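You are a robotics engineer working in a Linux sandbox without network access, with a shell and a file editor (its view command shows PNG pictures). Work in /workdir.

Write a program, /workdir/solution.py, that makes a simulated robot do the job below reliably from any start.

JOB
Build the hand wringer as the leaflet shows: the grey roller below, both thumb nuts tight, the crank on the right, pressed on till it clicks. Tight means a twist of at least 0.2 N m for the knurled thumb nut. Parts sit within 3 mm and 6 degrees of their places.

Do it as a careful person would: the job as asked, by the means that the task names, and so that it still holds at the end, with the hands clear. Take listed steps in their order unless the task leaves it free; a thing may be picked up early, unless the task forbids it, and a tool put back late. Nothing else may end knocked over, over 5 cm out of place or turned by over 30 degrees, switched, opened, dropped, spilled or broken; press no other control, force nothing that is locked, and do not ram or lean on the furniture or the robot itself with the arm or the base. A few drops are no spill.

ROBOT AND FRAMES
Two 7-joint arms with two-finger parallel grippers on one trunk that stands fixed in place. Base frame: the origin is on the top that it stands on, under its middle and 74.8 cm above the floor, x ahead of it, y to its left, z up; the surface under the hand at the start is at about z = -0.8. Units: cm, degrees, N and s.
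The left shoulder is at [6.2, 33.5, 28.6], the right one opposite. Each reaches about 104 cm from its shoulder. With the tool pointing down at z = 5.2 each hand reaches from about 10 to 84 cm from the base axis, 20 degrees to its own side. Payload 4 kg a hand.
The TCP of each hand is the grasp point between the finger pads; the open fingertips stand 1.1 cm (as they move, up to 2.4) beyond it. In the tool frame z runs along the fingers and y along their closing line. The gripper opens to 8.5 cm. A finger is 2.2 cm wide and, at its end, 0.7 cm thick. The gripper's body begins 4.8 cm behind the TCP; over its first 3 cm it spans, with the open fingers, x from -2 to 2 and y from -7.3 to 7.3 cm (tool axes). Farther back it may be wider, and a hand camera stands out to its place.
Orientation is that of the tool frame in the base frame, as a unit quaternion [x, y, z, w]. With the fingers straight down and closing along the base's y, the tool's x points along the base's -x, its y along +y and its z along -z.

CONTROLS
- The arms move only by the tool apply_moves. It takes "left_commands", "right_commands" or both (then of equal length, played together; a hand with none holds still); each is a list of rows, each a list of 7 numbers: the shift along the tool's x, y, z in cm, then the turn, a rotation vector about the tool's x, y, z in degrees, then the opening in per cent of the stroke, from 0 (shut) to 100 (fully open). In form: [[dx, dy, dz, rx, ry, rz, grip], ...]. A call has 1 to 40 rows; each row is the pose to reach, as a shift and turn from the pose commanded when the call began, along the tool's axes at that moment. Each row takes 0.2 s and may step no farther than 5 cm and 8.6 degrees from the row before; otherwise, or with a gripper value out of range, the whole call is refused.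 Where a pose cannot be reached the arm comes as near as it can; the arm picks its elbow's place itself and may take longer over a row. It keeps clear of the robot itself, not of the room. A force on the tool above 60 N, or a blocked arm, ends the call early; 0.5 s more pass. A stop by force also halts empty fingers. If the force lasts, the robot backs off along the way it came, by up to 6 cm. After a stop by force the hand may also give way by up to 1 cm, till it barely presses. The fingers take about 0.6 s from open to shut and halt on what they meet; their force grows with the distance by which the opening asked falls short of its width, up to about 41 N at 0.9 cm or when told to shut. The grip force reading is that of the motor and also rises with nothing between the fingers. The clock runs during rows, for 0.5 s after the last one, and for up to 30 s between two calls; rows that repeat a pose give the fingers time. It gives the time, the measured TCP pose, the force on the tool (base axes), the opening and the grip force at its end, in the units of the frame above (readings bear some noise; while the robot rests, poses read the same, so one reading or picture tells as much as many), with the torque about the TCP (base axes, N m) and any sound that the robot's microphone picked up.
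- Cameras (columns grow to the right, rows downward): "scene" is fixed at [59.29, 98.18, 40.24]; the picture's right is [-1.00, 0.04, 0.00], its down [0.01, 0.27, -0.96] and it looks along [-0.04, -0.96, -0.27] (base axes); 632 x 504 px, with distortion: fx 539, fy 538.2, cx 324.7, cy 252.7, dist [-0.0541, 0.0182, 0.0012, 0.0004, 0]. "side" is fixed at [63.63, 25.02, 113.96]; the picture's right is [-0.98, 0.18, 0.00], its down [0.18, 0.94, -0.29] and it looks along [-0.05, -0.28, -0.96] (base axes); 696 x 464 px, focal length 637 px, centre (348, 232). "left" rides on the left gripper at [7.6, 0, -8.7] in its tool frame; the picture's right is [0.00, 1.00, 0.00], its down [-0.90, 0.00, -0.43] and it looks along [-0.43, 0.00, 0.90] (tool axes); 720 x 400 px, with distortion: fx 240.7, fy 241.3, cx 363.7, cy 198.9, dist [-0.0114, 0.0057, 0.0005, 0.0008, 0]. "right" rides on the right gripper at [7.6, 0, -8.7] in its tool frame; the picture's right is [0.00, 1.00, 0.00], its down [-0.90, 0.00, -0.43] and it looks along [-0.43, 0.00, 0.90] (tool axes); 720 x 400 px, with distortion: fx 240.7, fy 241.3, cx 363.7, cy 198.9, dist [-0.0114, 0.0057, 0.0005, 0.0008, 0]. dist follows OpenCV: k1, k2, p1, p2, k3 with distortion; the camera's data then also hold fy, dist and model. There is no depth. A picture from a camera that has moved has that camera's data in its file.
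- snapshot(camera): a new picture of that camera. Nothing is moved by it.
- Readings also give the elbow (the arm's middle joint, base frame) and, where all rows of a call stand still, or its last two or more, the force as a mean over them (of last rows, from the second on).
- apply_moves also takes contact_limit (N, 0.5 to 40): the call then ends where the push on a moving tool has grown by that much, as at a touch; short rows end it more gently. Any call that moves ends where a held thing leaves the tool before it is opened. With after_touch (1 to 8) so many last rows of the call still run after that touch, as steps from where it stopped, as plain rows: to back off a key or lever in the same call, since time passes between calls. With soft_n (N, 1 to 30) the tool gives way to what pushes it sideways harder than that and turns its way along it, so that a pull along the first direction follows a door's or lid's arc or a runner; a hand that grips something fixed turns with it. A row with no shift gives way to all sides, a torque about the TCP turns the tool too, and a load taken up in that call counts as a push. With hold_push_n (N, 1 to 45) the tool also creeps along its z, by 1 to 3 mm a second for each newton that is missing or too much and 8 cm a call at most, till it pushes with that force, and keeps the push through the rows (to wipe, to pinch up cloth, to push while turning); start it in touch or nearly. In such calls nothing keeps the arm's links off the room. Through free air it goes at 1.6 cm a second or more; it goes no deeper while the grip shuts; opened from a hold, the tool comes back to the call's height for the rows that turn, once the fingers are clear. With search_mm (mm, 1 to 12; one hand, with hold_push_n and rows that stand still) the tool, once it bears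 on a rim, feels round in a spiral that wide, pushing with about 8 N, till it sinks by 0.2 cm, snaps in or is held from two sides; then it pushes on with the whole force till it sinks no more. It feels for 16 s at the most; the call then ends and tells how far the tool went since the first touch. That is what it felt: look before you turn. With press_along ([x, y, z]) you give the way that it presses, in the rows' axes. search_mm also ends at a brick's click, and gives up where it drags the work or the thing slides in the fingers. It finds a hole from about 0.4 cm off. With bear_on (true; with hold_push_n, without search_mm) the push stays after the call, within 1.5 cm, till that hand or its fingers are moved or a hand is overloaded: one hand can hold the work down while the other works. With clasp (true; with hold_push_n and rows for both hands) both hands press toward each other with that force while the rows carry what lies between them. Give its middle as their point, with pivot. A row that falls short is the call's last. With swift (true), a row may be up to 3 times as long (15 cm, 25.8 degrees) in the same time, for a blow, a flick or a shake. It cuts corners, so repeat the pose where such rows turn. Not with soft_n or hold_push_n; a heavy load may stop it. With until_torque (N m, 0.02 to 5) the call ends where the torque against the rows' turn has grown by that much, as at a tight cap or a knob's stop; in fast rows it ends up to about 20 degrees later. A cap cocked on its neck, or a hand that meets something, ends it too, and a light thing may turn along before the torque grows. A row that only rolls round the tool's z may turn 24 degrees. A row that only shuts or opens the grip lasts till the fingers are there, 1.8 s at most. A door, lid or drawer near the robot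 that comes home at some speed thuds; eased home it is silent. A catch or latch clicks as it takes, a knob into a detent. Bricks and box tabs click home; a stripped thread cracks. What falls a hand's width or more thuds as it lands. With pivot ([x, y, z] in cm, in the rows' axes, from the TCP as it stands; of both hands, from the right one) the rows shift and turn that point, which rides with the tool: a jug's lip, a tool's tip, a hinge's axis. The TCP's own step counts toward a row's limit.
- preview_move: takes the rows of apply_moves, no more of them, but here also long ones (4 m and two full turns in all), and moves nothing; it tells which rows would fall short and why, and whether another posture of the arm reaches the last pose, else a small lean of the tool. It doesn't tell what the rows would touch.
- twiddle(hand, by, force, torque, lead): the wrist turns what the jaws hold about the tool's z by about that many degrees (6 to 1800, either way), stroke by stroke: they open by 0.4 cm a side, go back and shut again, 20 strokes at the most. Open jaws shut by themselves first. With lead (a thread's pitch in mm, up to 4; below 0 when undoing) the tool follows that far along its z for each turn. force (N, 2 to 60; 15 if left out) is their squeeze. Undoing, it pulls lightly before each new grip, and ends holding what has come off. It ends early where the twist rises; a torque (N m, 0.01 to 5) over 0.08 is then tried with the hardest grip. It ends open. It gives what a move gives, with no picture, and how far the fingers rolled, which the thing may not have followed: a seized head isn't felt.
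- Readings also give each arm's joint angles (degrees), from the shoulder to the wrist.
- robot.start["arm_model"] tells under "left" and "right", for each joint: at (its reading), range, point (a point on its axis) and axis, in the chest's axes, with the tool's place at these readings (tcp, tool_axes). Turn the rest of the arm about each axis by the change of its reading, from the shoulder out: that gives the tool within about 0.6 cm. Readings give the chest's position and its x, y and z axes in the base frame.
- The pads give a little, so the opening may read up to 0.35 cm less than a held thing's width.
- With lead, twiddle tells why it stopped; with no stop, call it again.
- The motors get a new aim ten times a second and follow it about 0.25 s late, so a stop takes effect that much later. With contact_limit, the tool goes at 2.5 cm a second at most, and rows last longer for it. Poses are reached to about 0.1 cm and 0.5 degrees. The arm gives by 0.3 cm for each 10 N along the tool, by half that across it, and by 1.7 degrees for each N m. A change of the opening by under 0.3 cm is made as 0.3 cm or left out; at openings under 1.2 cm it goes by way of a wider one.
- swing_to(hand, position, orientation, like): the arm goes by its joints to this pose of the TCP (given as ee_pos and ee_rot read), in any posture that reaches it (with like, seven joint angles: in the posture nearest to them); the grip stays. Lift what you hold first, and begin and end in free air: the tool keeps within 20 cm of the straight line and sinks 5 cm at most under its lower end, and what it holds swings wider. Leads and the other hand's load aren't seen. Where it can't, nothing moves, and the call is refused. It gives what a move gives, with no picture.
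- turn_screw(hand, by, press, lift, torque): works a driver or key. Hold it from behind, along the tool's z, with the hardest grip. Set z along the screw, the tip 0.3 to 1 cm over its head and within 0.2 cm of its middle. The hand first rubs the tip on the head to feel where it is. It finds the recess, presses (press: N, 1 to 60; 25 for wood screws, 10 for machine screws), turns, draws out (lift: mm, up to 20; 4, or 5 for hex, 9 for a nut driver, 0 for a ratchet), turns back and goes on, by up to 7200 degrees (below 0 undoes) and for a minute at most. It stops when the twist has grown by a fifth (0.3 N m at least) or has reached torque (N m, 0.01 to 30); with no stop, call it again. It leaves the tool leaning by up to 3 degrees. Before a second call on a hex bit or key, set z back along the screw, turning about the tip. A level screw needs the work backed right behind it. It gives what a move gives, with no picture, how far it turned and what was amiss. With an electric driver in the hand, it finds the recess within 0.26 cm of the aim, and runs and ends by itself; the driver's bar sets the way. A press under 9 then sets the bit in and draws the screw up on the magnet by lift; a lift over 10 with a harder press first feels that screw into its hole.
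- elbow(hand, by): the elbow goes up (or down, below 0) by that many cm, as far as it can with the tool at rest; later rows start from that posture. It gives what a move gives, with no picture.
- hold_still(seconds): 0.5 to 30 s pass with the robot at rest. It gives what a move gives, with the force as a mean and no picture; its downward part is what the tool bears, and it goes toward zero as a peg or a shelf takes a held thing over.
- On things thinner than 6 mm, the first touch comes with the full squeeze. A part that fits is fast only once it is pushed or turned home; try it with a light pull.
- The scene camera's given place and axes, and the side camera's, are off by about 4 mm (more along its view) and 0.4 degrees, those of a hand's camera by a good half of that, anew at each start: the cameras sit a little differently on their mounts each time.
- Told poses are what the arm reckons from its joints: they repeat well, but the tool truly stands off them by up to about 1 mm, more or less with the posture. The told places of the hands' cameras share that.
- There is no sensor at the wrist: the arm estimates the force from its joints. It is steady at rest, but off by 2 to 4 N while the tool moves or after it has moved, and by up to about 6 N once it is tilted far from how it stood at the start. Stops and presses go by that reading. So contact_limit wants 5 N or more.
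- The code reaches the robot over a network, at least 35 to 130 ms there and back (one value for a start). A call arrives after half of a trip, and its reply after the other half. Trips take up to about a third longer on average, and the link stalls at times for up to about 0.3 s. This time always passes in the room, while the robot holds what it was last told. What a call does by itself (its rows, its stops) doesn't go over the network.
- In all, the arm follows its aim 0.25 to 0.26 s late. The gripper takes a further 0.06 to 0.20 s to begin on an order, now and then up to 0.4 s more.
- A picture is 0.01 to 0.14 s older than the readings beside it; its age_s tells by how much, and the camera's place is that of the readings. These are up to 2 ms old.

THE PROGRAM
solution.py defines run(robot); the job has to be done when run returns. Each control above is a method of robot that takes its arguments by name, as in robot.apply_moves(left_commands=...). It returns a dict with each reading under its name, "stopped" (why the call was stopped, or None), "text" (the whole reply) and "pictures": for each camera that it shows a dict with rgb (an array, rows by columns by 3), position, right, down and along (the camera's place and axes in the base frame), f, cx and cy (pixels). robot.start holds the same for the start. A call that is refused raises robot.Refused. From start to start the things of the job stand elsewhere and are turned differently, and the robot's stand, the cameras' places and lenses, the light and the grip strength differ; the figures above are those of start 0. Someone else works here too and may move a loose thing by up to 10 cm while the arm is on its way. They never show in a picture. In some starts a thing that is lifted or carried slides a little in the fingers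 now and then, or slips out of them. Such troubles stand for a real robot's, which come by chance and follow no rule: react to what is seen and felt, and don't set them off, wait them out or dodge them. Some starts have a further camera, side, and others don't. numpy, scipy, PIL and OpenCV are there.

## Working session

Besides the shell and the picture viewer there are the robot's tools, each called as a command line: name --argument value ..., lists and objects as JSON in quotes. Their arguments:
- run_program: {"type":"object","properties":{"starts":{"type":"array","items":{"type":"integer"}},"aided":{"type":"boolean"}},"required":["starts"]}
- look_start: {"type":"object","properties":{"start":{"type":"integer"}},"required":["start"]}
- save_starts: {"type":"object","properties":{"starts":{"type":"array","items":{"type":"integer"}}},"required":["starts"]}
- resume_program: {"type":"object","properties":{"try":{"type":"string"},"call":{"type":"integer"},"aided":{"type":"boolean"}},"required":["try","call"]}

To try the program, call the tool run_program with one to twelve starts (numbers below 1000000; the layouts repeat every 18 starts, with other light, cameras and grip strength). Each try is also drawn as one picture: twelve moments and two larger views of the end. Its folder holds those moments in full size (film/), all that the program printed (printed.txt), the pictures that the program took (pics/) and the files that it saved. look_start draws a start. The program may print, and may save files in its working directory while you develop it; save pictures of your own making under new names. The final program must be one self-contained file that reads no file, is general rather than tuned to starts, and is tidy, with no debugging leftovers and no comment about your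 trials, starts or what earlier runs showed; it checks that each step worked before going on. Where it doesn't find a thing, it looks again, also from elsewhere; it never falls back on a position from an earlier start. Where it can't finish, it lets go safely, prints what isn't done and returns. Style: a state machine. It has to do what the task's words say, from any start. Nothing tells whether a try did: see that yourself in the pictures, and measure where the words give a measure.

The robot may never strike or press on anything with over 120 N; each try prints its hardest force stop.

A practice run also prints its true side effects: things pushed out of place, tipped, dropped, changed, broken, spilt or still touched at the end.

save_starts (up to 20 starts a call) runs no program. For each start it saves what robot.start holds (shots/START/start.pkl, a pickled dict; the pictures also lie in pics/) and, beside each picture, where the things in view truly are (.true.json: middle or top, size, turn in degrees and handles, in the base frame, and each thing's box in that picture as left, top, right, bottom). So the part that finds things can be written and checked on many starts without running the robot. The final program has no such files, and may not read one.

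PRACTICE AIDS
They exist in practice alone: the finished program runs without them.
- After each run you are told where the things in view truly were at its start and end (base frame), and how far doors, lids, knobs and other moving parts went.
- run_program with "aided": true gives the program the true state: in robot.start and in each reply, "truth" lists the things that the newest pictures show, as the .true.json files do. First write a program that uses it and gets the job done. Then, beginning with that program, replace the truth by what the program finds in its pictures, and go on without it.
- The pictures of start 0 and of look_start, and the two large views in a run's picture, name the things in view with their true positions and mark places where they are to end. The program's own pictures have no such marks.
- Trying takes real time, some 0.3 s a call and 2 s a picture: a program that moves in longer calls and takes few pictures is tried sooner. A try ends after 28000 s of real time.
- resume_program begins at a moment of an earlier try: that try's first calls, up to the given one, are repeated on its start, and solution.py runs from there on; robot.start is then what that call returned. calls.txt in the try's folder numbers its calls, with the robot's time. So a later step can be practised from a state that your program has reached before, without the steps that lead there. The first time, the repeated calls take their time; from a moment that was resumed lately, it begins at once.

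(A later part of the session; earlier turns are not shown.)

```bash
cd /workdir && cat src/35_fit.py src/38_search.py src/40_scene.py
```

```text
# ---------------------------------------------------------------- fitting shapes to pictures

class Thing:
    """Something in the room and the pose that it is believed to have."""

    def __init__(self, kind, place):
        self.kind, self.shape, self.pose = kind, SHAPES[kind], place

    @property
    def middle(self):
        return carry(self.pose, self.shape.middle)

    def hides(self, view, points, behind=0.0):
        """Whether the thing covers the points, or those that lie so much farther along the same rays."""
        eye, local = (carry(inverse(self.pose), p) for p in (view.pose[:3, 3], points))
        return self.shape.hides(eye, local + behind * unit(local - eye))


def in_sight(view, points, others):
    shown = view.shows(view.project(points))
    for thing in others:
        if shown.any():
            shown[shown] = ~thing.hides(view, points[shown])
    return shown


class Outline:
    """The edges of a thing as one picture should show them; their normals point out of the thing."""

    def __init__(self, thing, view, others=(), most=1500):
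        shape, others = thing.shape, [other for other in others if other is not thing]
        eye = carry(inverse(thing.pose), view.pose[:3, 3])
        seen, rim, thinning = shape.edges_seen(eye, most)
        shown = in_sight(view, carry(thing.pose, np.vstack([shape.points[seen], shape.inner])), others)
        self.inner = carry(thing.pose, shape.inner[shown[len(seen):]])
        self.share = shown[:len(seen)].mean() if len(seen) else 0.0
        seen, rim = seen[shown[:len(seen)]], rim[shown[:len(seen)]]
        local, tangents = shape.points[seen], shape.tangents[seen]
        outward = unit(np.cross(tangents, local - eye))
        outward *= np.where((outward * (shape.normal_a + shape.normal_b)[seen]).sum(1) < 0, -1, 1)[:, None]
        beside = local + outward * (3.2 / view.focal[0] * carry(inverse(view.pose) @ thing.pose, local)[:, 2:])
        rim[rim] = np.isinf(shape.entry(eye, beside[rim])[0])
        self.view, self.paint, self.rim, self.outer = view, shape.paints[0], rim, carry(thing.pose, beside[rim])
        self.points = carry(thing.pose, local)
        self.pixels, self.slopes = view.project(self.points), view.slopes(self.points)
        along, out = ((self.slopes @ (v @ thing.pose[:3, :3].T)[..., None])[..., 0] for v in (tangents, outward))
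        self.normals = unit(along)[:, ::-1] * [1, -1]
        self.normals *= np.where((self.normals * out).sum(1) < 0, -1, 1)[:, None]
        self.lengths = np.linalg.norm(along, axis=1) * shape.lengths[seen] * thinning
        self.bins = np.int32(np.arctan2(*self.normals.T[::-1]) / np.pi * View.BINS + View.BINS + 0.5) % View.BINS

    def matches(self, reach):
        """For each edge sample, how many pixels outward the likeliest edge lies, and how distinct it is."""
        steps = np.arange(-reach - 1.5, reach + 1.51, 0.5)
        places = self.pixels[:, None] + steps[:, None] * self.normals[:, None]
        aside = (self.normals[:, ::-1] * [1, -1])[:, None]
        profiles = sample(self.view.image, np.array([places - aside, places, places + aside]))
        across = np.linalg.norm((profiles[:, :, 2:] - profiles[:, :, :-2]).mean(axis=0), axis=-1)
        along = np.linalg.norm(profiles[2] - profiles[0], axis=-1)[:, 2:-2] / 2
        before, at, after = across[:, :-2], across[:, 1:-1], across[:, 2:]
        distinct = at ** 2 / (at ** 2 + 2 * along ** 2 + 30) * ((at >= before) & (at > after))
        best = (distinct * at ** 0.25 * np.exp(-1.4 * (steps[2:-2] / reach) ** 2)).argmax(axis=1)
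        before, at, after, distinct = (a[np.arange(len(best)), best] for a in (before, at, after, distinct))
        return steps[2:-2][best] + np.clip((after - before) / (2 * at - before - after + 1e-6), -1, 1) / 4, distinct

    def equations(self, reach):
        """Each sample's miss in pixels and its weight in a least-squares fit."""
        misses, distinct = self.matches(reach)
        weights = distinct * np.minimum(self.lengths / 4, 1.5) * np.where(self.rim, 1, 0.6)
        return misses, weights / (1 + (misses / (0.4 * reach)) ** 2) * (1.5 / reach)

    def rates(self, axes):
        """How the samples' pixels move outward with shifts along and turns about the given axes."""
        pulls = (self.normals[:, None] @ self.slopes)[:, 0] @ axes[:3, :3]
        return np.c_[pulls, np.cross(carry(inverse(axes), self.points), pulls)]

    def colour(self, offsets):
        """How well the thing's colour fills the outline and ends there, for each offset of the thing."""
        chart = self.view.paint(self.paint)
        inside, outside = (self.view.look_up(chart, self._shifted(points, offsets)).mean(axis=1) if len(points) else 0.3
                           for points in (self.inner, self.outer))
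        return inside - outside

    def scan(self, offsets, slack):
        """A rough agreement with the picture for each offset of the thing."""
        edges = self.view.look_up(self.view.edges(slack), self._shifted(self.points, offsets), self.bins)
        return np.float32(edges) @ self._importance() + 0.3 * self.colour(offsets)

    def agreement(self):
        """From about 0 where the picture shows nothing of the kind to 1 where every edge is in its place."""
        misses, distinct = self.matches(2.0)
        edges = (np.sqrt(distinct) * np.exp(-0.5 * (misses / 0.8) ** 2)) @ self._importance()
        return 0.7 * edges + 0.3 * np.mean(self.colour(np.zeros((1, 3))))

    def _importance(self):
        """The edges within the outline count nearly as much as the outline, however few they are."""
        totals = np.where(self.rim, self.lengths @ self.rim, self.lengths @ ~self.rim)
        weights = self.lengths / (totals + 0.1 * self.lengths.sum())
        return weights / weights.sum()

    def _shifted(self, points, offsets):
        moves = np.float32(offsets) @ np.float32(self.view.slopes(points)).reshape(-1, 3).T
        return moves.reshape(len(offsets), -1, 2) + np.float32(self.view.project(points))


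def outlines(thing, views, others=(), most=1500):
    drawn = (Outline(thing, view, others, most) for view in views)
    return [outline for outline in drawn if len(outline.points) > 5]


def agreement(thing, views, others=()):
    """How well the pictures bear out a thing's pose, and the largest share of it that one of them shows."""
    drawn = outlines(thing, views, others)
    if not drawn:
        return 0.0, 0.0
    weights = [outline.lengths.sum() ** 2 for outline in drawn]
    return np.average([outline.agreement() for outline in drawn], weights=weights), max(o.share for o in drawn)


def stiffness(spread):
    """Weights that hold a fit near its first guess, from spreads in cm and in degrees."""
    return 1 / np.r_[spread[:3], np.radians(spread[3:])] ** 2


def refine(thing, views, others, spread, axes=None, reaches=(4, 3, 3, 2, 2, 1.5)):
    """Moves a thing onto the edges in the pictures; spread tells how far it may go along and about the axes."""
    axes = shift(*thing.middle) if axes is None else axes
    first, hold, step = inverse(axes) @ thing.pose, stiffness(spread), np.zeros(6)
    for reach in reaches:
        normal, pull = np.diag(hold), -hold * step
        for outline in outlines(thing, views, others):
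            (misses, weights), rates = outline.equations(reach), outline.rates(axes)
            normal += rates.T @ (weights[:, None] * rates)
            pull += rates.T @ (weights * misses)
        step += np.linalg.solve(normal, pull)
        thing.pose = axes @ nudge(step) @ first


def lattice(*axes):
    return np.stack(np.meshgrid(*axes, indexing="ij"), axis=-1).reshape(-1, len(axes))


def pad_strips(view):
    """The grey strips on the finger pads, which tie a hand's camera to its gripper."""
    return [Thing("pad strip", view.tool @ shift(0, side * (view.opening / 2 + 0.435), fingertip(view.opening)))
            for side in (-1, 1)]


def mount_offset(views):
    """Roughly how far a hand's camera sits off its told place, along its own axes."""
    offsets = lattice(np.linspace(-0.6, 0.6, 21), np.linspace(-0.6, 0.6, 21), np.linspace(-1, 1, 21))
    scores = -0.05 * (offsets ** 2).sum(axis=1)
    for view in views[:3]:
        whole = view.unmasked()
        whole.pose = view.told
        for strip in pad_strips(view):
            scores += Outline(strip, whole).scan(-offsets @ view.told[:3, :3].T, 1.0)
    return offsets[scores.argmax()]


def calibrate(things, views, corrections, spread=(2, 2, 1, 0.02, 0.02, 10)):
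    """Fits things that stand level, the hand cameras' mounts and each picture's own small offset all at once."""
    hold = np.concatenate([stiffness([0.3] * 3 + [0.15] * 3)] * 2 + [stiffness([0.03] * 3 + [0.04] * 3)] * len(views)
                          + [stiffness(spread)] * len(things))
    steps, firsts = np.zeros((len(hold) // 6, 6)), [thing.pose for thing in things]
    steps[:2, :3] = [mount_offset([view for view in views if view.camera == hand]) for hand in HANDS]
    for reach in (*np.repeat((8, 6, 4, 3, 2, 1.5), 3), None):
        corrections.update(zip(HANDS, map(nudge, steps)))
        for view, step in zip(views, steps[2:]):
            view.pose = view.told @ corrections[view.camera] @ nudge(step)
        for thing, first, step in zip(things, firsts, steps[2 + len(views):]):
            thing.pose = first @ nudge(step)
        if reach is None:
            return
        normal, pull = np.diag(hold), -hold * steps.ravel()
        for index, view in enumerate(views):
            for thing in (*things, *pad_strips(view)):
                for outline in outlines(thing, [view if thing in things else view.unmasked()], things):
                    misses, weights = outline.equations(reach if thing in things else min(reach, 3))
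                    rates = np.zeros((len(misses), *steps.shape))
                    rates[:, HANDS.index(view.camera)] = -outline.rates(view.pose)
                    if thing in things:
                        rates[:, 2 + index] = -outline.rates(view.pose)
                        rates[:, 2 + len(views) + things.index(thing)] = outline.rates(thing.pose)
                    rates = rates.reshape(len(misses), -1)
                    normal += rates.T @ (weights[:, None] * rates)
                    pull += rates.T @ (weights * misses)
        steps += np.linalg.solve(normal, pull).reshape(-1, 6)

# ---------------------------------------------------------------- searching the pictures

LEVEL, LEANING = (1, 1, 0.03, 0.3, 0.3, 20), (0.5, 0.5, 0.3, 15, 15, 20)
FOUND, CERTAIN = 0.56, 0.7


def lying(axis, *angles):
    return [turn(axis, angle) for angle in angles]


# The ways in which each kind of thing comes to rest: first the usual ones, then the rare ones.
RESTS = {
    "liner": (lying("x", 0, 180), lying("x", 90) + lying("y", 90)),
    "block": (lying("x", 0), lying("x", 25, 58, 120) + lying("y", 25, 60, 76, 107)),
    "spring": (lying("x", 0, 90), lying("x", 45)),
    "nut": (lying("x", 0, 180), lying("x", 46, 90)),
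    "bar": (lying("x", 0) + lying("y", 3.5), lying("x", 90, 142, 180)),
    "crank": ([turn("y", -2.3) @ rest for rest in lying("x", 86, -86)], lying("y", -90, 55)),
    "grey roller": (lying("x", 0), []),
    "yellow roller": (lying("x", 0), []),
}
ROUND = ("spring", "nut")


def resting(kind, rest, yaws):
    """Poses of a thing that rests in one way on the plane z = 0, with its middle over the origin."""
    shape = SHAPES[kind]
    x, y, _ = carry(rest, shape.inner.mean(axis=0) if kind in ("crank", "yellow roller") else shape.middle)
    if abs(rest[2, 2]) > 0.9999 and kind in (*ROUND, "liner", "block", "bar", "grey roller", "frame"):
        yaws = yaws[:1] if kind in ROUND else yaws[yaws < yaws[0] + 180]
    return [turn("z", yaw) @ shift(-x, -y, -carry(rest, shape.corners)[:, 2].min()) @ rest for yaw in yaws]


def search(kind, views, others, poses, offsets, spread=LEVEL, axes=None, slack=1.5):
    """The best fit among the poses, each tried at all the offsets, as (agreement, thing)."""
    guesses = []
    for place in poses:
        drawn = outlines(Thing(kind, place), views, others, most=200)
        if drawn:
            scores = sum(o.share * o.scan(offsets, slack) for o in drawn) / (sum(o.share for o in drawn) + 0.2)
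            guesses.append((scores.max(), Thing(kind, shift(*offsets[scores.argmax()]) @ place)))
    fits = [(0.0, None)]
    for _, thing in sorted(guesses, key=lambda guess: -guess[0])[:3]:
        refine(thing, views, others, spread, axes, (3 * slack, 3 * slack, 2 * slack, 3, 2, 2, 1.5))
        score, share = agreement(thing, views, others)
        fits.append((score * min(1.0, 0.4 + 2 * share), thing))
    return max(fits, key=lambda fit: fit[0])


def likely_spots(kind, views, known, board):
    """Places, in the board's axes, where all pictures show the colour of that kind; the likeliest first."""
    shape, cell = SHAPES[kind], 0.5
    heights = {"liner": (0.6, 1.0, 3, 6), "block": (0.1, 1.2, 2.4), "spring": (0.1, 1.1), "bar": (0.2, 1.0),
               "crank": (0.3, 1.2), "frame": (1.0,)}.get(kind, (1.6,))
    xs, ys = np.arange(-55, 55, cell), np.arange(-20, 26, cell)
    grid = lattice(xs, ys, heights)
    points = carry(board.pose, grid)
    pixels = [view.project(points) for view in views]
    paints = np.array([v.look_up(v.paint(shape.paints[0]), p) * v.shows(p) for v, p in zip(views, pixels)])
    some = np.flatnonzero(paints.max(axis=0) > 0.4)
    weights = np.array([v.shows(p[some]) * v.focal[0] / 8 / np.linalg.norm(points[some] - v.pose[:3, 3], axis=1)
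                        for v, p in zip(views, pixels)])
    for (index, view), thing in itertools.product(enumerate(views), [*known, Thing("floor", board.pose)]):
        weights[index] *= ~thing.hides(view, points[some], 99 if thing.shape.paints[0] == shape.paints[0] else 1.5)
    votes = np.zeros(len(points))
    votes[some] = (weights * paints[:, some]).sum(axis=0) / (weights.sum(axis=0) + 0.3)
    heat = ramp(votes, 0.3, 0.9).reshape(len(xs), len(ys), -1)
    heat = (np.minimum.accumulate(heat, axis=2) if kind == "liner" else heat).mean(axis=2)
    cells, spots = grid[::len(heights), :2].reshape(len(xs), len(ys), 2), []
    for _ in range(8):
        blurred = ndimage.gaussian_filter(heat, 0.25 * shape.radius / cell, mode="constant")
        if blurred.max() < 0.06:
            break
        centre = cells.reshape(-1, 2)[blurred.argmax()]
        for _ in range(3):
            mass = heat * (np.linalg.norm(cells - centre, axis=2) < (1.8 if kind == "block" else shape.radius))
            centre = np.average(cells.reshape(-1, 2), axis=0, weights=mass.ravel() + 1e-12)
        heat = heat - mass
        spots.append(centre)
    return spots


def identify(kinds, spot, views, known, board):
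    """Which of the kinds lies at a spot on or beside the board, and how, as (agreement, thing)."""
    centre = carry(board.pose, [[*spot, 1.5]])
    views = sorted((view for view in views if in_sight(view, centre, known)[0]),
                   key=lambda view: np.linalg.norm(centre - view.pose[:3, 3]))
    beyond, best = (np.abs(spot) - BOARD_HALF).max(), (0.0, None)
    for stage, kind in itertools.product((0, 1), kinds):
        if stage and best[0] > CERTAIN:
            break
        radius = SHAPES[kind].radius
        steps = np.linspace(-1, 1, 15) * (0.5 + min(0.4 * radius, 3))
        sunk = [0] if beyond < -2 else [1] if beyond > radius + 1 else [0, 0.5, 1]
        offsets = lattice(steps, steps, -BOARD_THICKNESS * np.array(sunk)) @ board.pose[:3, :3].T
        for rest in RESTS[kind][stage]:
            poses = resting(kind, rest, np.arange(0, 360, 15 if radius < 4 else 10 if radius < 8 else 5))
            score, thing = search(kind, views[:4], known, board.pose @ shift(*spot) @ poses, offsets)
            doubt = 0.03 * (rest[2, 2] < -0.3)
            if score > max(FOUND, best[0]) - 0.15 and len(views) > 1:
                leaning = Thing(kind, thing.pose)
                for _ in range(2):
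                    refine(leaning, views[:6], known, LEANING)
                best = max(best, (agreement(leaning, views[:4], known)[0] - doubt - 0.02, leaning), key=lambda fit: fit[0])
            best = max(best, (score - doubt, thing), key=lambda fit: fit[0])
    return best

# ---------------------------------------------------------------- what is known of the room

class Scene:
    """The frame, what stands round it, the loose parts and those already fitted."""

    SEARCH_ORDER = (("yellow roller",), ("grey roller",), ("bar",), ("crank",), ("liner",), ("block", "nut"), ("spring",))

    def __init__(self, shoulders):
        self.fixed = [Thing("mast", np.eye(4))] + [Thing("column", shift(x, y)) for x, y, _ in shoulders]
        self.board = self.frame = self.leaflet = None
        self.loose = []
        self.fitted = {}

    def things(self, without=None):
        fitted = [Thing(seat.kind, self.frame.pose @ place) for seat, place in self.fitted.items()]
        return [t for t in (self.frame, self.leaflet, *self.fixed, *fitted, *self.loose) if t not in (None, without)]

    def ground(self):
        """The board and the table, as boxes."""
        return [(self.board.pose @ shift(z=-5), (*BOARD_HALF, 5)),
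                (self.board.pose @ shift(z=-5 - BOARD_THICKNESS), (150, 150, 5))]

    def unexplored(self):
        """Boxes over the space that the cameras have not shown to be free."""
        boxes = [(self.board.pose @ shift(x), (40, 150, 21)) for x in (-97, 97)]
        boxes.append((self.board.pose @ shift(y=85), (150, 40, 21)))
        if self.leaflet is None:
            boxes.append((self.board.pose @ shift(0, 27, 11) @ turn("x", -30), (36, 5, 16)))
        return boxes

    def find_frame(self, views):
        """Looks for the frame anywhere in front of the robot; returns whether it was found."""
        area = self.board or Thing("board", shift(52, 0, 0.4) @ turn("z", 90))
        known = [t for t in (self.leaflet, *self.fixed, *self.loose) if t is not None]
        steps, heights = np.linspace(-4.5, 4.5, 15), (0,) if self.board else (-0.8, 0, 0.8)
        best = (0.0, None)
        for spot in likely_spots("frame", views, known, area)[:2]:
            poses = area.pose @ shift(*spot) @ resting("frame", np.eye(4), np.arange(-90, 90, 5))
            best = max(best, search("frame", views, known, poses, lattice(steps, steps, heights), slack=2.5,
                                    spread=LEVEL if self.board else (2, 2, 0.3, 0.02, 0.02, 20)), key=lambda fit: fit[0])
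        if best[0] > 0.42:
            self.frame = best[1]
        return best[0] > 0.42

    def find_front(self, views):
        """Turns the frame's pose so that its FRONT label faces -y; returns whether the pictures show the label."""
        label, greens = lattice(np.linspace(-3, 3, 9), (-4.9, -4.5, -4.1), (0.95,)), []
        for place in (self.frame.pose, self.frame.pose @ turn("z", 180)):
            points = carry(place, label)
            seen = np.concatenate([view.look_up(view.paint("green"), view.project(points))
                                   [in_sight(view, points, [self.frame])] for view in views])
            greens.append((seen.sum() + 5) / (len(seen) + 10))
        if abs(greens[0] - greens[1]) < 0.3:
            return False
        self.frame.pose = self.frame.pose @ turn("z", 180 * np.argmin(greens))
        self.board = Thing("board", self.frame.pose @ inverse(FRAME_ON_BOARD))
        return True

    def board_colour(self, views):
        points = carry(self.board.pose, lattice(np.arange(-35, 36), np.arange(-14, 15), (0,)))
        colours = np.vstack([sample(view.raw, view.project(points[in_sight(view, points, [self.frame])]))
                             for view in views]) + 1.0
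        red, _, blue = np.log(colours / colours[:, 1:2]).T
        return np.median(colours[np.argsort(np.hypot(red, blue + 0.06))[:len(colours) * 3 // 4]], axis=0)

    def find_fixtures(self, views):
        """The two wooden holders on the board, and the leaflet behind it."""
        for x in (-19, 19):
            steps = np.linspace(-2, 2, 15)
            score, holder = search("holder", views, self.things(), [self.board.pose @ shift(x, 0.5)],
                                   lattice(steps, steps, (0,)))
            self.fixed += [holder] * int(score > 0.4)
        self.find_leaflet(views)

    def find_leaflet(self, views):
        self.leaflet = None
        poses = [self.board.pose @ shift(x, y, -BOARD_THICKNESS) @ turn("z", yaw)
                 for x, y, yaw in lattice(np.arange(-18, 19, 6), (26, 32, 38), np.arange(-18, 19, 6))]
        middle = Thing("leaflet", poses[len(poses) // 2])
        best = sorted(views, key=lambda view: -Outline(middle, view).share)[:4]
        steps = np.linspace(-3, 3, 9)
        score, leaflet = search("leaflet", best, [self.frame], poses, lattice(steps, steps, (0,)), slack=4)
        self.leaflet_score=score
        if score > 0.3:
            # Its printed grid resembles its own edges, so the colour decides where along its plane it stands.
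            xs, rises = np.arange(-42, 42.1, 1.0), np.array([0.1, 0.3, 0.5, 0.7])
            sheet = carry(leaflet.pose, [(x, 15 * rise - 9.5, 26.4 * rise) for x in xs for rise in rises])
            votes = sum(view.look_up(view.paint("white") - view.paint("wood"), view.project(sheet))
                        * in_sight(view, sheet, [self.frame, *self.fixed]) for view in views)
            votes = np.clip(votes.reshape(len(xs), -1).sum(axis=1), -4, 1)
            leaflet.pose = leaflet.pose @ shift(xs[np.convolve(votes, np.ones(43), "same").argmax()])
            refine(leaflet, views, [self.frame], LEVEL, reaches=(12, 12, 8, 6, 4, 3))
            self.leaflet = leaflet

    def missing(self):
        """How many parts of each kind are neither fitted nor known to lie somewhere."""
        return Counter(seat.kind for seat in SEATS if seat not in self.fitted) - Counter(t.kind for t in self.loose)

    def find_parts(self, views):
        for kinds in self.SEARCH_ORDER:
            wanted = Counter({kind: self.missing()[kind] for kind in kinds})
            if not wanted.total():
                continue
            fits, sure = [], []
            for spot in likely_spots(kinds[0], views, self.things(), self.board):
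                open_kinds = list(wanted - Counter(thing.kind for thing in sure))
                score, thing = identify(open_kinds, spot, views, self.things() + sure, self.board)
                fits += [(score, thing)] * int(score > FOUND)
                sure += [thing] * int(score > CERTAIN - 0.04)
                if DEBUG and open_kinds: DEBUG.append((score, thing))
            for _, thing in sorted(fits, key=lambda fit: -fit[0]):
                inner = carry(thing.pose, thing.shape.inner)
                taken = any((t.shape.distances(carry(inverse(t.pose), inner)) < 0.1).mean() > 0.15 for t in self.things())
                if self.missing()[thing.kind] and not taken:
                    self.loose.append(thing)
DEBUG=[]
```

```bash
cd /workdir && cat src/50_arms.py dev/survey_test.py dev/data.py dev/p8.py dev/core.py dev/both.sh dev/mont.py
```

```text
# ---------------------------------------------------------------- moving the arms

DOWN = turn("y", 180)


def other(hand):
    return HANDS[1 - HANDS.index(hand)]


class Arms:
    """The robot's two arms and its cameras: readings, straight moves and planned travel."""

    MARGIN = 1.5

    def __init__(self, robot):
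        self.robot, self.reading = robot, robot.start
        chest = pose(np.array(robot.start["chest axes"]).T, robot.start["chest position"])
        self.kinematics = {hand: Kinematics(robot.start["arm_model"][hand], chest) for hand in HANDS}
        self.asked = {hand: FULL_OPENING for hand in HANDS}
        self.corrections = {camera: np.eye(4) for camera in (*HANDS, "scene", "side")}
        self.gains = {camera: np.ones(3) for camera in self.corrections}
        self.random = np.random.default_rng(0)

    def tool(self, hand):
        return pose(Rotation.from_quat(self.reading[f"{hand}_ee_rot"]).as_matrix(), self.reading[f"{hand}_ee_pos"])

    def joints(self, hand):
        return np.array(self.reading[f"{hand}_joint angles"])

    def opening(self, hand):
        return self.reading[f"{hand}_opening"]

    def force(self, hand):
        return np.array(self.reading[f"{hand}_force"])

    def body(self, hand):
        """A few large spheres (x, y, z, radius) over an arm as it stands."""
        coarse = np.array([(0, -3.5, -2, 4.5), (0, 3.5, -2, 4.5), (0, 0, -8, 7.5), (5, 0, -13, 7), (0, 0, -23, 5.5)])
        (centres,), radii = self.kinematics[hand].spheres(self.joints(hand), coarse)
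        return np.c_[centres, radii]

    def view(self, camera, picture=None):
        picture = picture or self.robot.snapshot(camera=camera)["pictures"][camera]
        view = View(camera, picture, self.corrections[camera], self.gains[camera])
        for hand in HANDS:
            if hand == camera:
                view.mask_gripper(self.tool(hand), self.opening(hand))
            else:
                (centres,), radii = self.kinematics[hand].spheres(self.joints(hand), hand_spheres(self.opening(hand)))
                view.mask_spheres(centres, radii)
        return view

    def call(self, control, **arguments):
        """Runs one of the robot's controls; returns why it stopped early, if it did."""
        try:
            self.reading = getattr(self.robot, control)(**arguments)
        except self.robot.Refused as refusal:
            raise Setback(f"{control} was refused: {refusal}") from refusal
        return self.reading["stopped"]

    def play(self, hand, tools, opening=None, **options):
        """Plays one row for each tool pose; returns why that stopped early, if it did."""
        if opening is not None:
            self.asked[hand] = float(np.clip(opening, 0, FULL_OPENING))
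        for first in range(0, len(tools), 40):
            steps = inverse(tools[first - 1] if first else self.tool(hand)) @ np.array(tools[first:first + 40])
            rows = np.c_[steps[:, :3, 3], np.degrees(rotation_vector(steps)),
                         np.full(len(steps), 100 * self.asked[hand] / FULL_OPENING)]
            stopped = self.call("apply_moves", **{f"{hand}_commands": rows.round(4).tolist()}, **options)
            if stopped:
                return stopped
        return None

    def move(self, hand, *ends, step=4.5, **options):
        return self.play(hand, line(self.tool(hand), ends, step), **options)

    def set_fingers(self, hand, opening):
        return self.play(hand, [self.tool(hand)], opening)

    def travel(self, hand, goal, obstacles, on_tool, then=(), opening=None):
        """Takes the tool to the goal round the obstacles, in a posture that can go on through the poses of then."""
        tools, postures = self._route(hand, goal, obstacles, on_tool, line(goal, then, 2.0))
        if tools is None:
            if opening is not None:
                self.set_fingers(hand, opening)
            for joints, tool in zip(postures, self.kinematics[hand].forward(postures)[0]):
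                if self.call("swing_to", hand=hand, position=tool[:3, 3].tolist(), like=joints.tolist(),
                             orientation=Rotation.from_matrix(tool[:3, :3]).as_quat().tolist()):
                    raise Setback(f"the {hand} arm was stopped: {self.reading['stopped']}")
            tools = line(self.tool(hand), [goal])
        stopped = self.play(hand, tools, opening)
        distance, angle = apart(self.tool(hand), goal)
        if stopped or distance > 0.8 or angle > 3:
            raise Setback(f"the {hand} arm fell short by {distance:.1f} cm: {stopped or 'out of reach'}")

    def _route(self, hand, goal, obstacles, on_tool, then):
        """Tool poses to play as rows or, where rows would end in a poor posture, postures to swing through."""
        kinematics, start = self.kinematics[hand], self.joints(hand)
        (ends,), (awkward,) = kinematics.postures(goal)
        slack = kinematics.slack(ends)
        costs = awkward + np.abs(ends - start).max(axis=1) / 120 + np.maximum(15 - slack, 0) / 4
        swing = None
        for index in [i for i in np.argsort(costs) if slack[i] > 0][:6]:
            onward = kinematics.follow(ends[index], [goal, *then])
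            if onward is None or obstacles.clearance(*kinematics.spheres(onward, on_tool[:0])).min() < 0.5:
                continue
            for corners in self._detours(kinematics, start, onward[0]):
                path = np.vstack([np.linspace(a, b, int(np.abs(b - a).max()) + 2) for a, b in zip(corners, corners[1:])])
                if not self._is_clear(kinematics, path, obstacles, on_tool):
                    continue
                tools = self._rows(self.tool(hand), kinematics.forward(path)[0], goal)
                taken = kinematics.follow(start, tools + then)
                if taken is not None and obstacles.clearance(*kinematics.spheres(taken, on_tool[:0])).min() > 0.5:
                    return tools, None
                swing = corners[1:] if swing is None else swing
                break
        if swing is None:
            raise Setback(f"there is no clear way for the {hand} arm")
        return None, np.array(swing)

    def _detours(self, kinematics, start, end):
        """Rows of postures from start to end: straight, then over ever greater heights, then by random ways."""
        yield [start, end]
        for height in (14, 21, 28, 35, 42):
            raised = [self._raised(kinematics, joints, height) for joints in (start, end)]
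            yield [start, *raised, end]
        for _ in range(60):
            height = self.random.uniform(15, 40)
            raised = [self._raised(kinematics, joints, height) for joints in (start, end)]
            middle = np.mean(raised, axis=0) + self.random.normal(0, [25, 20, 15, 20, 15, 20, 40])
            if kinematics.slack(middle) > 5:
                yield [start, raised[0], middle, raised[1], end]

    @staticmethod
    def _raised(kinematics, joints, height):
        """The posture with the tool lifted to a height, drawn in toward the shoulder as far as that needs."""
        tool = kinematics.forward(joints)[0][0]
        lift = height - tool[2, 3]
        inward = unit((kinematics.shoulder - tool[:3, 3]) * [1, 1, 0])
        for pull in (0, 0.25, 0.5, 1.0) if lift > 0 else ():
            taken = kinematics.follow(joints, line(tool, [shift(*(lift * (UP + pull * inward))) @ tool], 8))
            if taken is not None and kinematics.slack(taken[-1]) > 3:
                return taken[-1]
        return joints

    def _is_clear(self, kinematics, path, obstacles, on_tool):
        """The margin may shrink toward the ends of the path, where the hand is meant to be near things."""
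        centres, radii = kinematics.spheres(path, on_tool)
        gaps = obstacles.clearance(centres, radii, self.MARGIN + 0.2)
        wanted = [gaps[end] - 0.15 + 0.15 * np.linalg.norm(centres[:, 0] - centres[end, 0], axis=1) for end in (0, -1)]
        return (gaps >= np.minimum(np.minimum(*wanted), self.MARGIN)).all()

    @staticmethod
    def _rows(start, tools, goal):
        """Thins a dense path out to the longest steps that a row allows."""
        kept = [start]
        for tool, following in zip(tools, [*tools[1:], goal]):
            distance, angle = apart(kept[-1], following)
            if distance > 4.8 or angle > 8.4:
                kept.append(tool)
        return line(start, [*kept[1:], goal], 4.9, 8.5)

import sys; sys.path.insert(0,'/workdir/dev')
from core import *
import pickle,time
def run(robot):
    A=Arms(robot);tr=robot.start['truth'];g=lambda n:[t for t in tr if t['name']==n][0]
    t=g('wringer frame');B=shift(*t['centre'][:2],t['foot_top_z'][0])@turn('z',t['yaw'])@shift(0,-4,0);t=g('hand wringer leaflet')
    boxes=[(B@shift(0,4,8),(11,6,8)),(B,(50,25,9)),(shift(*t['centre'])@turn('z',t['yaw']),(21,8,13.3)),(shift(0,0,50),(5,4,50))]
    grid=carry(B,[(x,y,1) for x in range(-50,45,4) for y in range(-20,24,4)]);need=np.ones(len(grid));log=[]
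    for hand in HANDS:
        k=A.kinematics[hand];v=A.view(hand,robot.start['pictures'][hand]);C=inverse(v.tool)@v.pose
        cand=np.array([B@shift(x,y,z)@turn('z',yaw)@DOWN@turn('y',tilt) for x in range(-40,41,10) for y in (-14,-4,6) for z in (19,26) for yaw in range(0,360,45) for tilt in (0,18)])
        st=k.strain(cand);O=Obstacles(boxes,A.body(other(hand)) if hand=='right' else ());ok=(st<1.5);ok[ok]&=O.tool_clearance(cand[ok],hand_spheres(8.5))>2;cand=cand[ok];st=st[ok]
        gain=[]
        for T in cand:
            P=carry(v.tool@inverse(T),grid);gain.append(v.shows(v.project(P))*np.minimum(1,(32/np.linalg.norm(P-v.pose[:3,3],axis=1))**2))
        gain=np.array(gain);J=k.postures(cand)[0][:,0]
        if hand=='left':
            o=other(hand);A.travel(o,shift(30,-44,34)@turn('z',-110)@DOWN,Obstacles(boxes,A.body(hand)),hand_spheres(8.5));O=Obstacles(boxes,A.body(o))
        for n in range(4):
            i=((gain@need)/need.sum()-0.02*st-np.abs(J-A.joints(hand)).max(1)/2500).argmax();t0=time.time()
            try: A.travel(hand,cand[i],O,hand_spheres(8.5))
            except Setback as e: print(e)
            need*=1-0.6*gain[i];st[np.linalg.norm(cand[:,:3,3]-cand[i,:3,3],axis=1)<12]+=10
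            r=robot.snapshot(camera=hand);log.append((hand,r['pictures'][hand],{a:b for a,b in A.reading.items() if a!='pictures'},r['truth']))
        if hand=='left': A.travel(hand,shift(30,44,34)@turn('z',110)@DOWN,O,hand_spheres(8.5))
    pickle.dump((robot.start,log),open('survey.pkl','wb'))
import glob,pickle
from core import *
FILES={int(f.split('start')[1].split('/')[0]):f for f in sorted(glob.glob('/workdir/runs/0[01]*/survey.pkl'))}
def load(s): return pickle.load(open(FILES[s],'rb'))
def tframe(start):
    t=[t for t in start['truth'] if t['name']=='wringer frame'][0]
    return shift(*t['centre'][:2],t['foot_top_z'][0])@turn('z',t['yaw'])
def grid_img(ims,cols,scale=1.0,path='/workdir/v/a.png'):
    ims=[cv2.resize(i,None,fx=scale,fy=scale,interpolation=cv2.INTER_AREA if scale<1 else cv2.INTER_CUBIC) if scale!=1 else i for i in ims]
    h=max(i.shape[0] for i in ims);w=max(i.shape[1] for i in ims);rows=-(-len(ims)//cols)
    out=np.zeros((rows*h,cols*w,3),np.uint8)
    for k,i in enumerate(ims):
        if i.ndim==2: i=np.dstack([i]*3)
        out[k//cols*h:k//cols*h+i.shape[0],k%cols*w:k%cols*w+i.shape[1]]=np.clip(i,0,255)
    cv2.imwrite(path,out[...,::-1])
NAMES={'bearing liner':'liner','pressure block':'block','wringer spring':'spring','grey roller':'grey roller','yellow roller':'yellow roller','top bar':'bar','knurled thumb nut':'nut','wringer crank':'crank'}
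def tparts(start):
    """(kind, pose or None, truth entry)"""
    F=tframe(start);out=[]
    for t in start['truth']:
        k=NAMES.get(t['name'])
        if not k: continue
        P=None;m=shift(*-SHAPES[k].middle)
        if 'roller' in k: P=shift(*t['centre'])@pose(F[:3,:3])@m
        elif t['tilt']<2: P=shift(*t['centre'])@turn('z',t['yaw'])@m
        out.append((k,P,t))
    return out
def rtool(rd,h): return pose(Rotation.from_quat(rd[h+'_ee_rot']).as_matrix(),rd[h+'_ee_pos'])
class FakeRobot:
    Refused=Exception
    def __init__(s,start): s.start=start
def views_of(k):
    s,log=load(k);A=Arms(FakeRobot(s));sv=[A.view(c,p) for c,p in s['pictures'].items()];vs=[]
    for cam,pic,rd,_ in log:
        A.reading=rd;vs.append(A.view(cam,pic))
    return s,A,sv,vs
def bal(vs,F):
    grid=carry(F,[(x,y,0) for x in np.arange(-35,35,1.) for y in np.arange(-18,11,1.)])
    for v in vs:
        p=v.project(grid);c=sample(v.image,p[v.shows(p)]);l=np.log(c+2);ok=(np.abs(l[:,0]-l[:,1])<.12)&(np.abs(l[:,2]-l[:,1]+.08)<.15);v.balance(128/np.median(c[ok],axis=0))
def draw(v,things,sc=1,crop=None,others=()):
    im=cv2.resize(v.raw,None,fx=sc,fy=sc,interpolation=cv2.INTER_CUBIC)
    for t in things:
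        for o in outlines(t,[v if t.kind!='pad strip' else v.unmasked()],others):
            for p in o.pixels:
                q=np.int32((p+.5)*sc);im[q[1],q[0]]=(255,0,255) if t.kind!='crank' else (0,255,255)
    if crop is not None:
        c,r=crop;c=np.int32(v.project(np.array(c))*sc);r=int(r*sc);im=np.pad(im,((r,r),(r,r),(0,0)));c=np.clip(c,0,v.size*sc);im=im[c[1]:c[1]+2*r,c[0]:c[0]+2*r]
    return im
def cal_views(k):
    s,A,sv,vs=views_of(k);F=tframe(s);bal(vs,F);c,ps=pickle.load(open('/workdir/dev/truecal.pkl','rb'))[k];A.corrections.update(c)
    for v,p in zip(vs,ps): v.pose=p
    return s,A,sv,vs,F
from data import *
from p4 import report
import time,sys,core
for k in map(int,sys.argv[1:]):
    s,A,sv,vs=views_of(k);F=tframe(s);t0=time.time();S=Scene([A.kinematics[h].shoulder for h in HANDS]);sv=[v for v in sv if v.camera!='side']
    ok=S.find_frame(sv) and S.find_front(sv)
    if not ok: print(k,'no frame',S.frame);continue
    e=apart(S.frame.pose,F);fs=agreement(S.frame,sv)[0]
    for c in ('left','right','scene'):
        g=128/S.board_colour([v for v in sv+vs if v.camera==c])
        for v in sv+vs:
            if v.camera==c: v.balance(g)
    calibrate([S.frame,S.board],[v for v in vs+sv if v.camera in HANDS],A.corrections);t1=time.time()
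    S.find_fixtures(sv+vs);t=[t for t in s['truth'] if 'leaflet' in t['name']][0];L=shift(*t['centre'][:2],F[2,3]-.9)@turn('z',t['yaw']);t2=time.time()
    core.DEBUG[:]=[0];S.find_parts(vs)
    print(k,f'{t1-t0:.0f}+{t2-t1:.0f}+{time.time()-t2:.0f}s F{fs:.2f}',np.array([*e,*apart(S.frame.pose,F)]),f'L{S.leaflet_score:.2f}',S.leaflet and np.array(apart(S.leaflet.pose,L)).round(1),len(S.fixed),'|'.join(report(t,sc,s) if t in S.loose else f'({sc:.2f})' for sc,t in core.DEBUG[1:] if sc>.5 and (sc<.68 or '!' in report(t,sc,s))),dict(S.missing()) or '',flush=True)
    pickle.dump(([(t.kind,t.pose) for t in [S.board]+S.things()],A.corrections,s),open(f'/workdir/dev/scenes/{k}.pkl','wb'))
import glob
import os; os.environ.setdefault("OPENBLAS_NUM_THREADS","1")
for _f in sorted(glob.glob('/workdir/src/*.py')): exec(compile(open(_f).read(),_f,'exec'))
np.set_printoptions(precision=2,suppress=True,linewidth=170)
(python3 $1 0 1 2 4 5 6 7 8 9 > /tmp/a.txt 2>&1 &  python3 $1 10 11 12 13 14 15 16 17 39 > /tmp/b.txt 2>&1; wait); cat /tmp/a.txt /tmp/b.txt
import sys,pickle,numpy as np,cv2
def montage(ims,cols,out,scale=1,labels=None):
    ims=[cv2.resize(i,None,fx=scale,fy=scale,interpolation=cv2.INTER_CUBIC if scale>1 else cv2.INTER_AREA) for i in ims]
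    h=max(i.shape[0] for i in ims);w=max(i.shape[1] for i in ims);rows=(len(ims)+cols-1)//cols
    M=np.zeros((rows*h,cols*w,3),np.uint8)
    for k,i in enumerate(ims):
        i=i.copy();cv2.putText(i,str(labels[k] if labels else k),(3,16),0,0.55,(255,0,255),2 if not labels else 1)
        M[k//cols*h:k//cols*h+i.shape[0],k%cols*w:k%cols*w+i.shape[1]]=i
    cv2.imwrite(out,M[...,::-1])
if __name__=='__main__':
    import glob
    L=pickle.load(open(glob.glob(f'/workdir/runs/{int(sys.argv[1]):03d}_*')[0]+'/log.pkl','rb'))
    idx=list(eval(sys.argv[2]));cols=int(sys.argv[3]);sc=float(sys.argv[4])
    c=eval(sys.argv[5]) if len(sys.argv)>5 else (0,0,2000,2000)
    montage([L[i]['rgb'][c[1]:c[3],c[0]:c[2]] for i in idx],cols,'/workdir/v/a.png',sc,[str(i) for i in idx])
```

View /workdir/start0/pics/000_side.png

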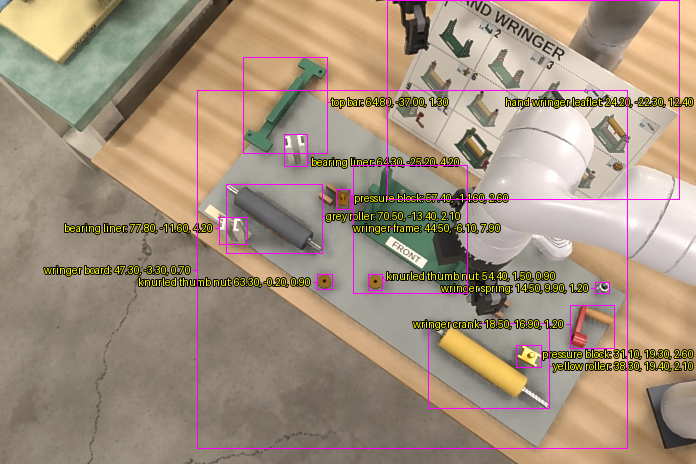

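```bash
cd /workdir && cat tab.py; python3 tab.py 0 6 14 | cut -c1-200; cat dev/p4.py | head -20; ls runs v
```

```text
import json,glob,pickle,numpy as np
import sys
for s in map(int,sys.argv[1:]):
    try: d=pickle.load(open(f'shots/{s}/start.pkl','rb'))
    except: continue
    T={}
    for f in glob.glob(f'shots/{s}/pics/*.true.json'):
        for t in json.load(open(f))['things']:
            T[(t['name'],tuple(t['centre']))]=t
    fr=[t for t in T.values() if t['name']=='wringer frame'][0]
    print('==',s,'frame',fr['centre'],fr['yaw'],fr['size'],'L',d['left_ee_pos'],'R',d['right_ee_pos'],list(d['pictures']), d['pictures']['scene']['position'], d['pictures']['left']['rgb'].shape,d['pictures']['left']['f'])
    a=np.radians(fr['yaw']);R=np.array([[np.cos(a),np.sin(a)],[-np.sin(a),np.cos(a)]])
    for k in sorted(T):
        if 'board' in k[0]: continue
        t=T[k]
        print('   %-22s'%t['name'],t['centre'],np.round(R@(np.array(t['centre'][:2])-fr['centre'][:2]),1),(t['yaw']-fr['yaw']+180)%360-180,t['tilt'],t['foot_top_z'],{a:b for a,b in t.items() if a not in('name','centre','size','yaw','tilt','foot_top_z','box')} or '')
== 0 frame [44.5, -6.1, 7.9] 134.0 [22.0, 12.0, 15.6] L [45.2, 8.23, 35.08] R [44.36, -31.41, 29.65] ['scene', 'right', 'left', 'side'] [59.29 98.18 40.24] (400, 720, 3) 240.7
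   bearing liner          [64.3, -25.2, 4.2] [-27.5  -1. ] -45.0 0 [0.1, 8.3] 
   bearing liner          [77.8, -11.6, 4.2] [-27.1 -20.1] -60.0 0 [0.1, 8.3] 
   grey roller            [70.5, -13.4, 2.1] [-23.3 -13.6] -90.0 90 [0.0, 4.1] 
   hand wringer leaflet   [24.2, -22.3, 12.4] [ 2.4 25.9] -1.0 0 [-0.8, 25.7] 
   knurled thumb nut      [54.4, 1.5, 0.9] [ -1.4 -12.4] 18.0 0 [0.1, 1.8] 
   knurled thumb nut      [63.3, -0.2, 0.9] [ -8.8 -17.6] -93.0 0 [0.1, 1.8] 
   pressure block         [31.1, 19.3, 2.6] [27.6 -8. ] -84.0 0 [0.1, 5.1] 
   pressure block         [57.4, -14.6, 2.6] [-15.1  -3.4] -148.0 5 [-0.1, 5.2] 
   top bar                [64.8, -37.0, 1.3] [-36.3   6.9] 93.0 0 [0.1, 2.5] 
   wringer crank          [18.5, 16.9, 1.2] [34.6  2.7] 103.0 88 [-0.4, 2.8] 
   wringer frame          [44.5, -6.1, 7.9] [0. 0.] 0.0 0 [0.1, 15.7] 
   wringer spring         [14.5, 9.9, 1.2] [32.3 10.5] -153.0 0 [0.1, 2.3] 
   wringer spring         [22.5, 1.0, 1.2] [20.4 10.9] 133.0 0 [0.1, 2.3] 
   yellow roller          [38.3, 19.4, 2.1] [ 22.7 -13.3] -90.0 90 [0.0, 4.1] 
== 6 frame [42.6, -1.9, 7.9] 142.0 [22.0, 12.0, 15.6] L [44.09, 13.04, 31.14] R [48.62, -24.2, 31.28] ['scene', 'right', 'left', 'side'] [ 8.52 80.33 55.69] (400, 720, 3) 240.7
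   bearing liner          [77.9, -27.0, 0.9] [-43.3  -2. ] -101.0 90 [-0.8, 2.6] 
   bearing liner          [82.1, -22.0, 0.9] [-43.5  -8.5] -94.0 90 [-0.8, 2.6] 
   grey roller            [69.5, -5.6, 2.1] [-23.5 -13.6] -90.0 90 [0.1, 4.1] 
   hand wringer leaflet   [25.1, -23.5, 12.5] [ 0.5 27.8] 2.0 0 [-0.8, 25.7] 
   knurled thumb nut      [48.2, 15.6, 0.9] [  6.4 -17.2] 30.0 0 [0.1, 1.8] 
   knurled thumb nut      [59.8, 12.0, 0.4] [ -5.  -21.5] -179.0 90 [-1.1, 2.0] 
   pressure block         [20.5, 21.8, 2.6] [32.  -5.1] 96.0 0 [0.1, 5.1] 
   pressure block         [49.0, 9.2, 2.6] [  1.8 -12.7] -92.0 0 [0.1, 5.1] 
   top bar                [62.3, -30.5, 1.3] [-33.1  10.4] -126.0 0 [0.1, 2.5] 
   wringer crank          [15.8, 16.0, 1.2] [32.1  2.4] -73.0 88 [-0.4, 2.8] 
   wringer frame          [42.6, -1.9, 7.9] [0. 0.] 0.0 0 [0.1, 15.7] 
   wringer spring         [24.2, 9.1, 1.2] [21.3  2.7] 2.0 0 [0.1, 2.3] 
   wringer spring         [24.8, 3.5, 1.2] [17.4  6.7] 11.0 0 [0.1, 2.3] 
   yellow roller          [33.0, 22.5, 2.1] [ 22.6 -13.3] -90.0 90 [0.1, 4.1] 
== 14 frame [53.4, 15.1, 8.6] 85.0 [22.0, 12.0, 15.6] L [36.33, 9.81, 35.82] R [42.19, -18.25, 31.47] ['scene', 'right', 'left', 'side'] [128.14  69.54  57.89] (400, 720, 3) 240.7
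   bearing liner          [53.9, -17.1, 4.9] [-32.   -3.3] 0.0 0 [0.8, 9.0] 
   bearing liner          [56.6, -28.9, 1.6] [-43.6  -7. ] 109.0 90 [-0.1, 3.3] 
   canning lid            [28.0, -52.3, 21.0] [-69.4  19.4] 80.0 0 [20.6, 21.4] 
   grey roller            [64.6, -9.5, 2.8] [-23.5 -13.3] -90.0 90 [0.8, 4.8] 
   hand wringer leaflet   [26.7, 12.6, 13.2] [-4.8 26.4] 0.0 0 [-0.1, 26.4] 
   knurled thumb nut      [67.8, 14.0, 1.6] [  0.2 -14.4] -180.0 0 [0.8, 2.5] 
   knurled thumb nut      [74.5, 10.7, 0.9] [ -2.5 -21.4] 7.0 43 [-0.8, 2.7] 
   new plum jam jar       [28.0, -52.3, 15.5] [-69.4  19.4] 80.0 0 [9.9, 21.2] 
   pressure block         [49.8, 48.9, 3.3] [33.4  6.5] 172.0 0 [0.8, 5.8] 
   pressure block         [66.0, 4.9, 3.3] [ -9.1 -13.4] 160.0 0 [0.8, 5.8] 
   top bar                [45.4, -18.7, 2.0] [-34.4   5. ] -178.0 0 [0.8, 3.2] 
   wringer crank          [58.4, 48.3, 1.9] [33.5 -2.1] -82.0 88 [0.3, 3.5] 
   wringer frame          [53.4, 15.1, 8.6] [0. 0.] 0.0 0 [0.8, 16.4] 
   wringer spring         [41.9, 46.7, 0.8] [30.5 14.2] 178.0 90 [-0.4, 2.0] 
   wringer spring         [45.6, 42.1, 1.9] [26.2 10.1] 174.0 0 [0.8, 3.0] 
   yellow roller          [68.9, 36.3, 2.8] [ 22.5 -13.6] -90.0 90 [0.8, 4.8] 
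from data import *
import time,sys
GROUPS=[(("yellow roller",),1),(("grey roller",),1),(("bar",),1),(("crank",),1),(("liner",),2),(("block","nut"),4),(("spring",),2)]
def report(t,score,s):
    c=[(np.linalg.norm(t.middle-q['centre']),q) for k,p,q in tparts(s) if k==t.kind];d,q=min(c,key=lambda a:a[0])
    yaw=np.degrees(np.arctan2(t.pose[1,0],t.pose[0,0]));dy=(yaw-q['yaw']+90)%180-90
    bad=d>.25 or (t.kind in('liner','block','bar','nut') and abs(lean(t.pose)-q['tilt'])>4) or (t.kind in('liner','block','bar') and q['tilt']<10 and abs(dy)>4)
    return f"{t.kind[:6]} {score:.2f}"+(f" !!d{d:.2f} yaw{dy:.0f} tilt{lean(t.pose):.0f}/{q['tilt']}" if bad else '')
if __name__=='__main__':
  for k in map(int,sys.argv[1:]):
    s,A,sv,vs,F=cal_views(k);t=[t for t in s['truth'] if 'leaflet' in t['name']][0];t0=time.time()
    b=Thing('board',F@shift(0,-4,0));known=[Thing('frame',F),Thing('leaflet',shift(*t['centre'][:2],F[2,3]-.9)@turn('z',t['yaw']))]+[Thing('holder',F@shift(x,-3.5,0)) for x in (-19,19)];out=[]
    for kinds,n in GROUPS:
        for spot in likely_spots(kinds[0],vs,known,b):
            if n==0: break
            sc,t=identify(kinds,spot,vs,known,b)
            if sc>FOUND: known.append(t);n-=1;out.append(report(t,sc,s))
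            else: out.append(f'({sc:.2f})')
        if n: out.append(f'MISSING {kinds}')
    print(k,round(time.time()-t0),'s',' | '.join(out),flush=True)
runs:
003_start17
004_start17
005_start17
006_start17
007_start10
007_start2
008_start12
008_start6
009_start0
009_start1
009_start2
009_start39
009_start4
009_start5
009_start7
009_start8
010_start10
010_start11
010_start13
010_start14
010_start15
010_start16
010_start17
010_start39
010_start9

v:
a.png
b.png
c.png
m0.png
m1.png
```

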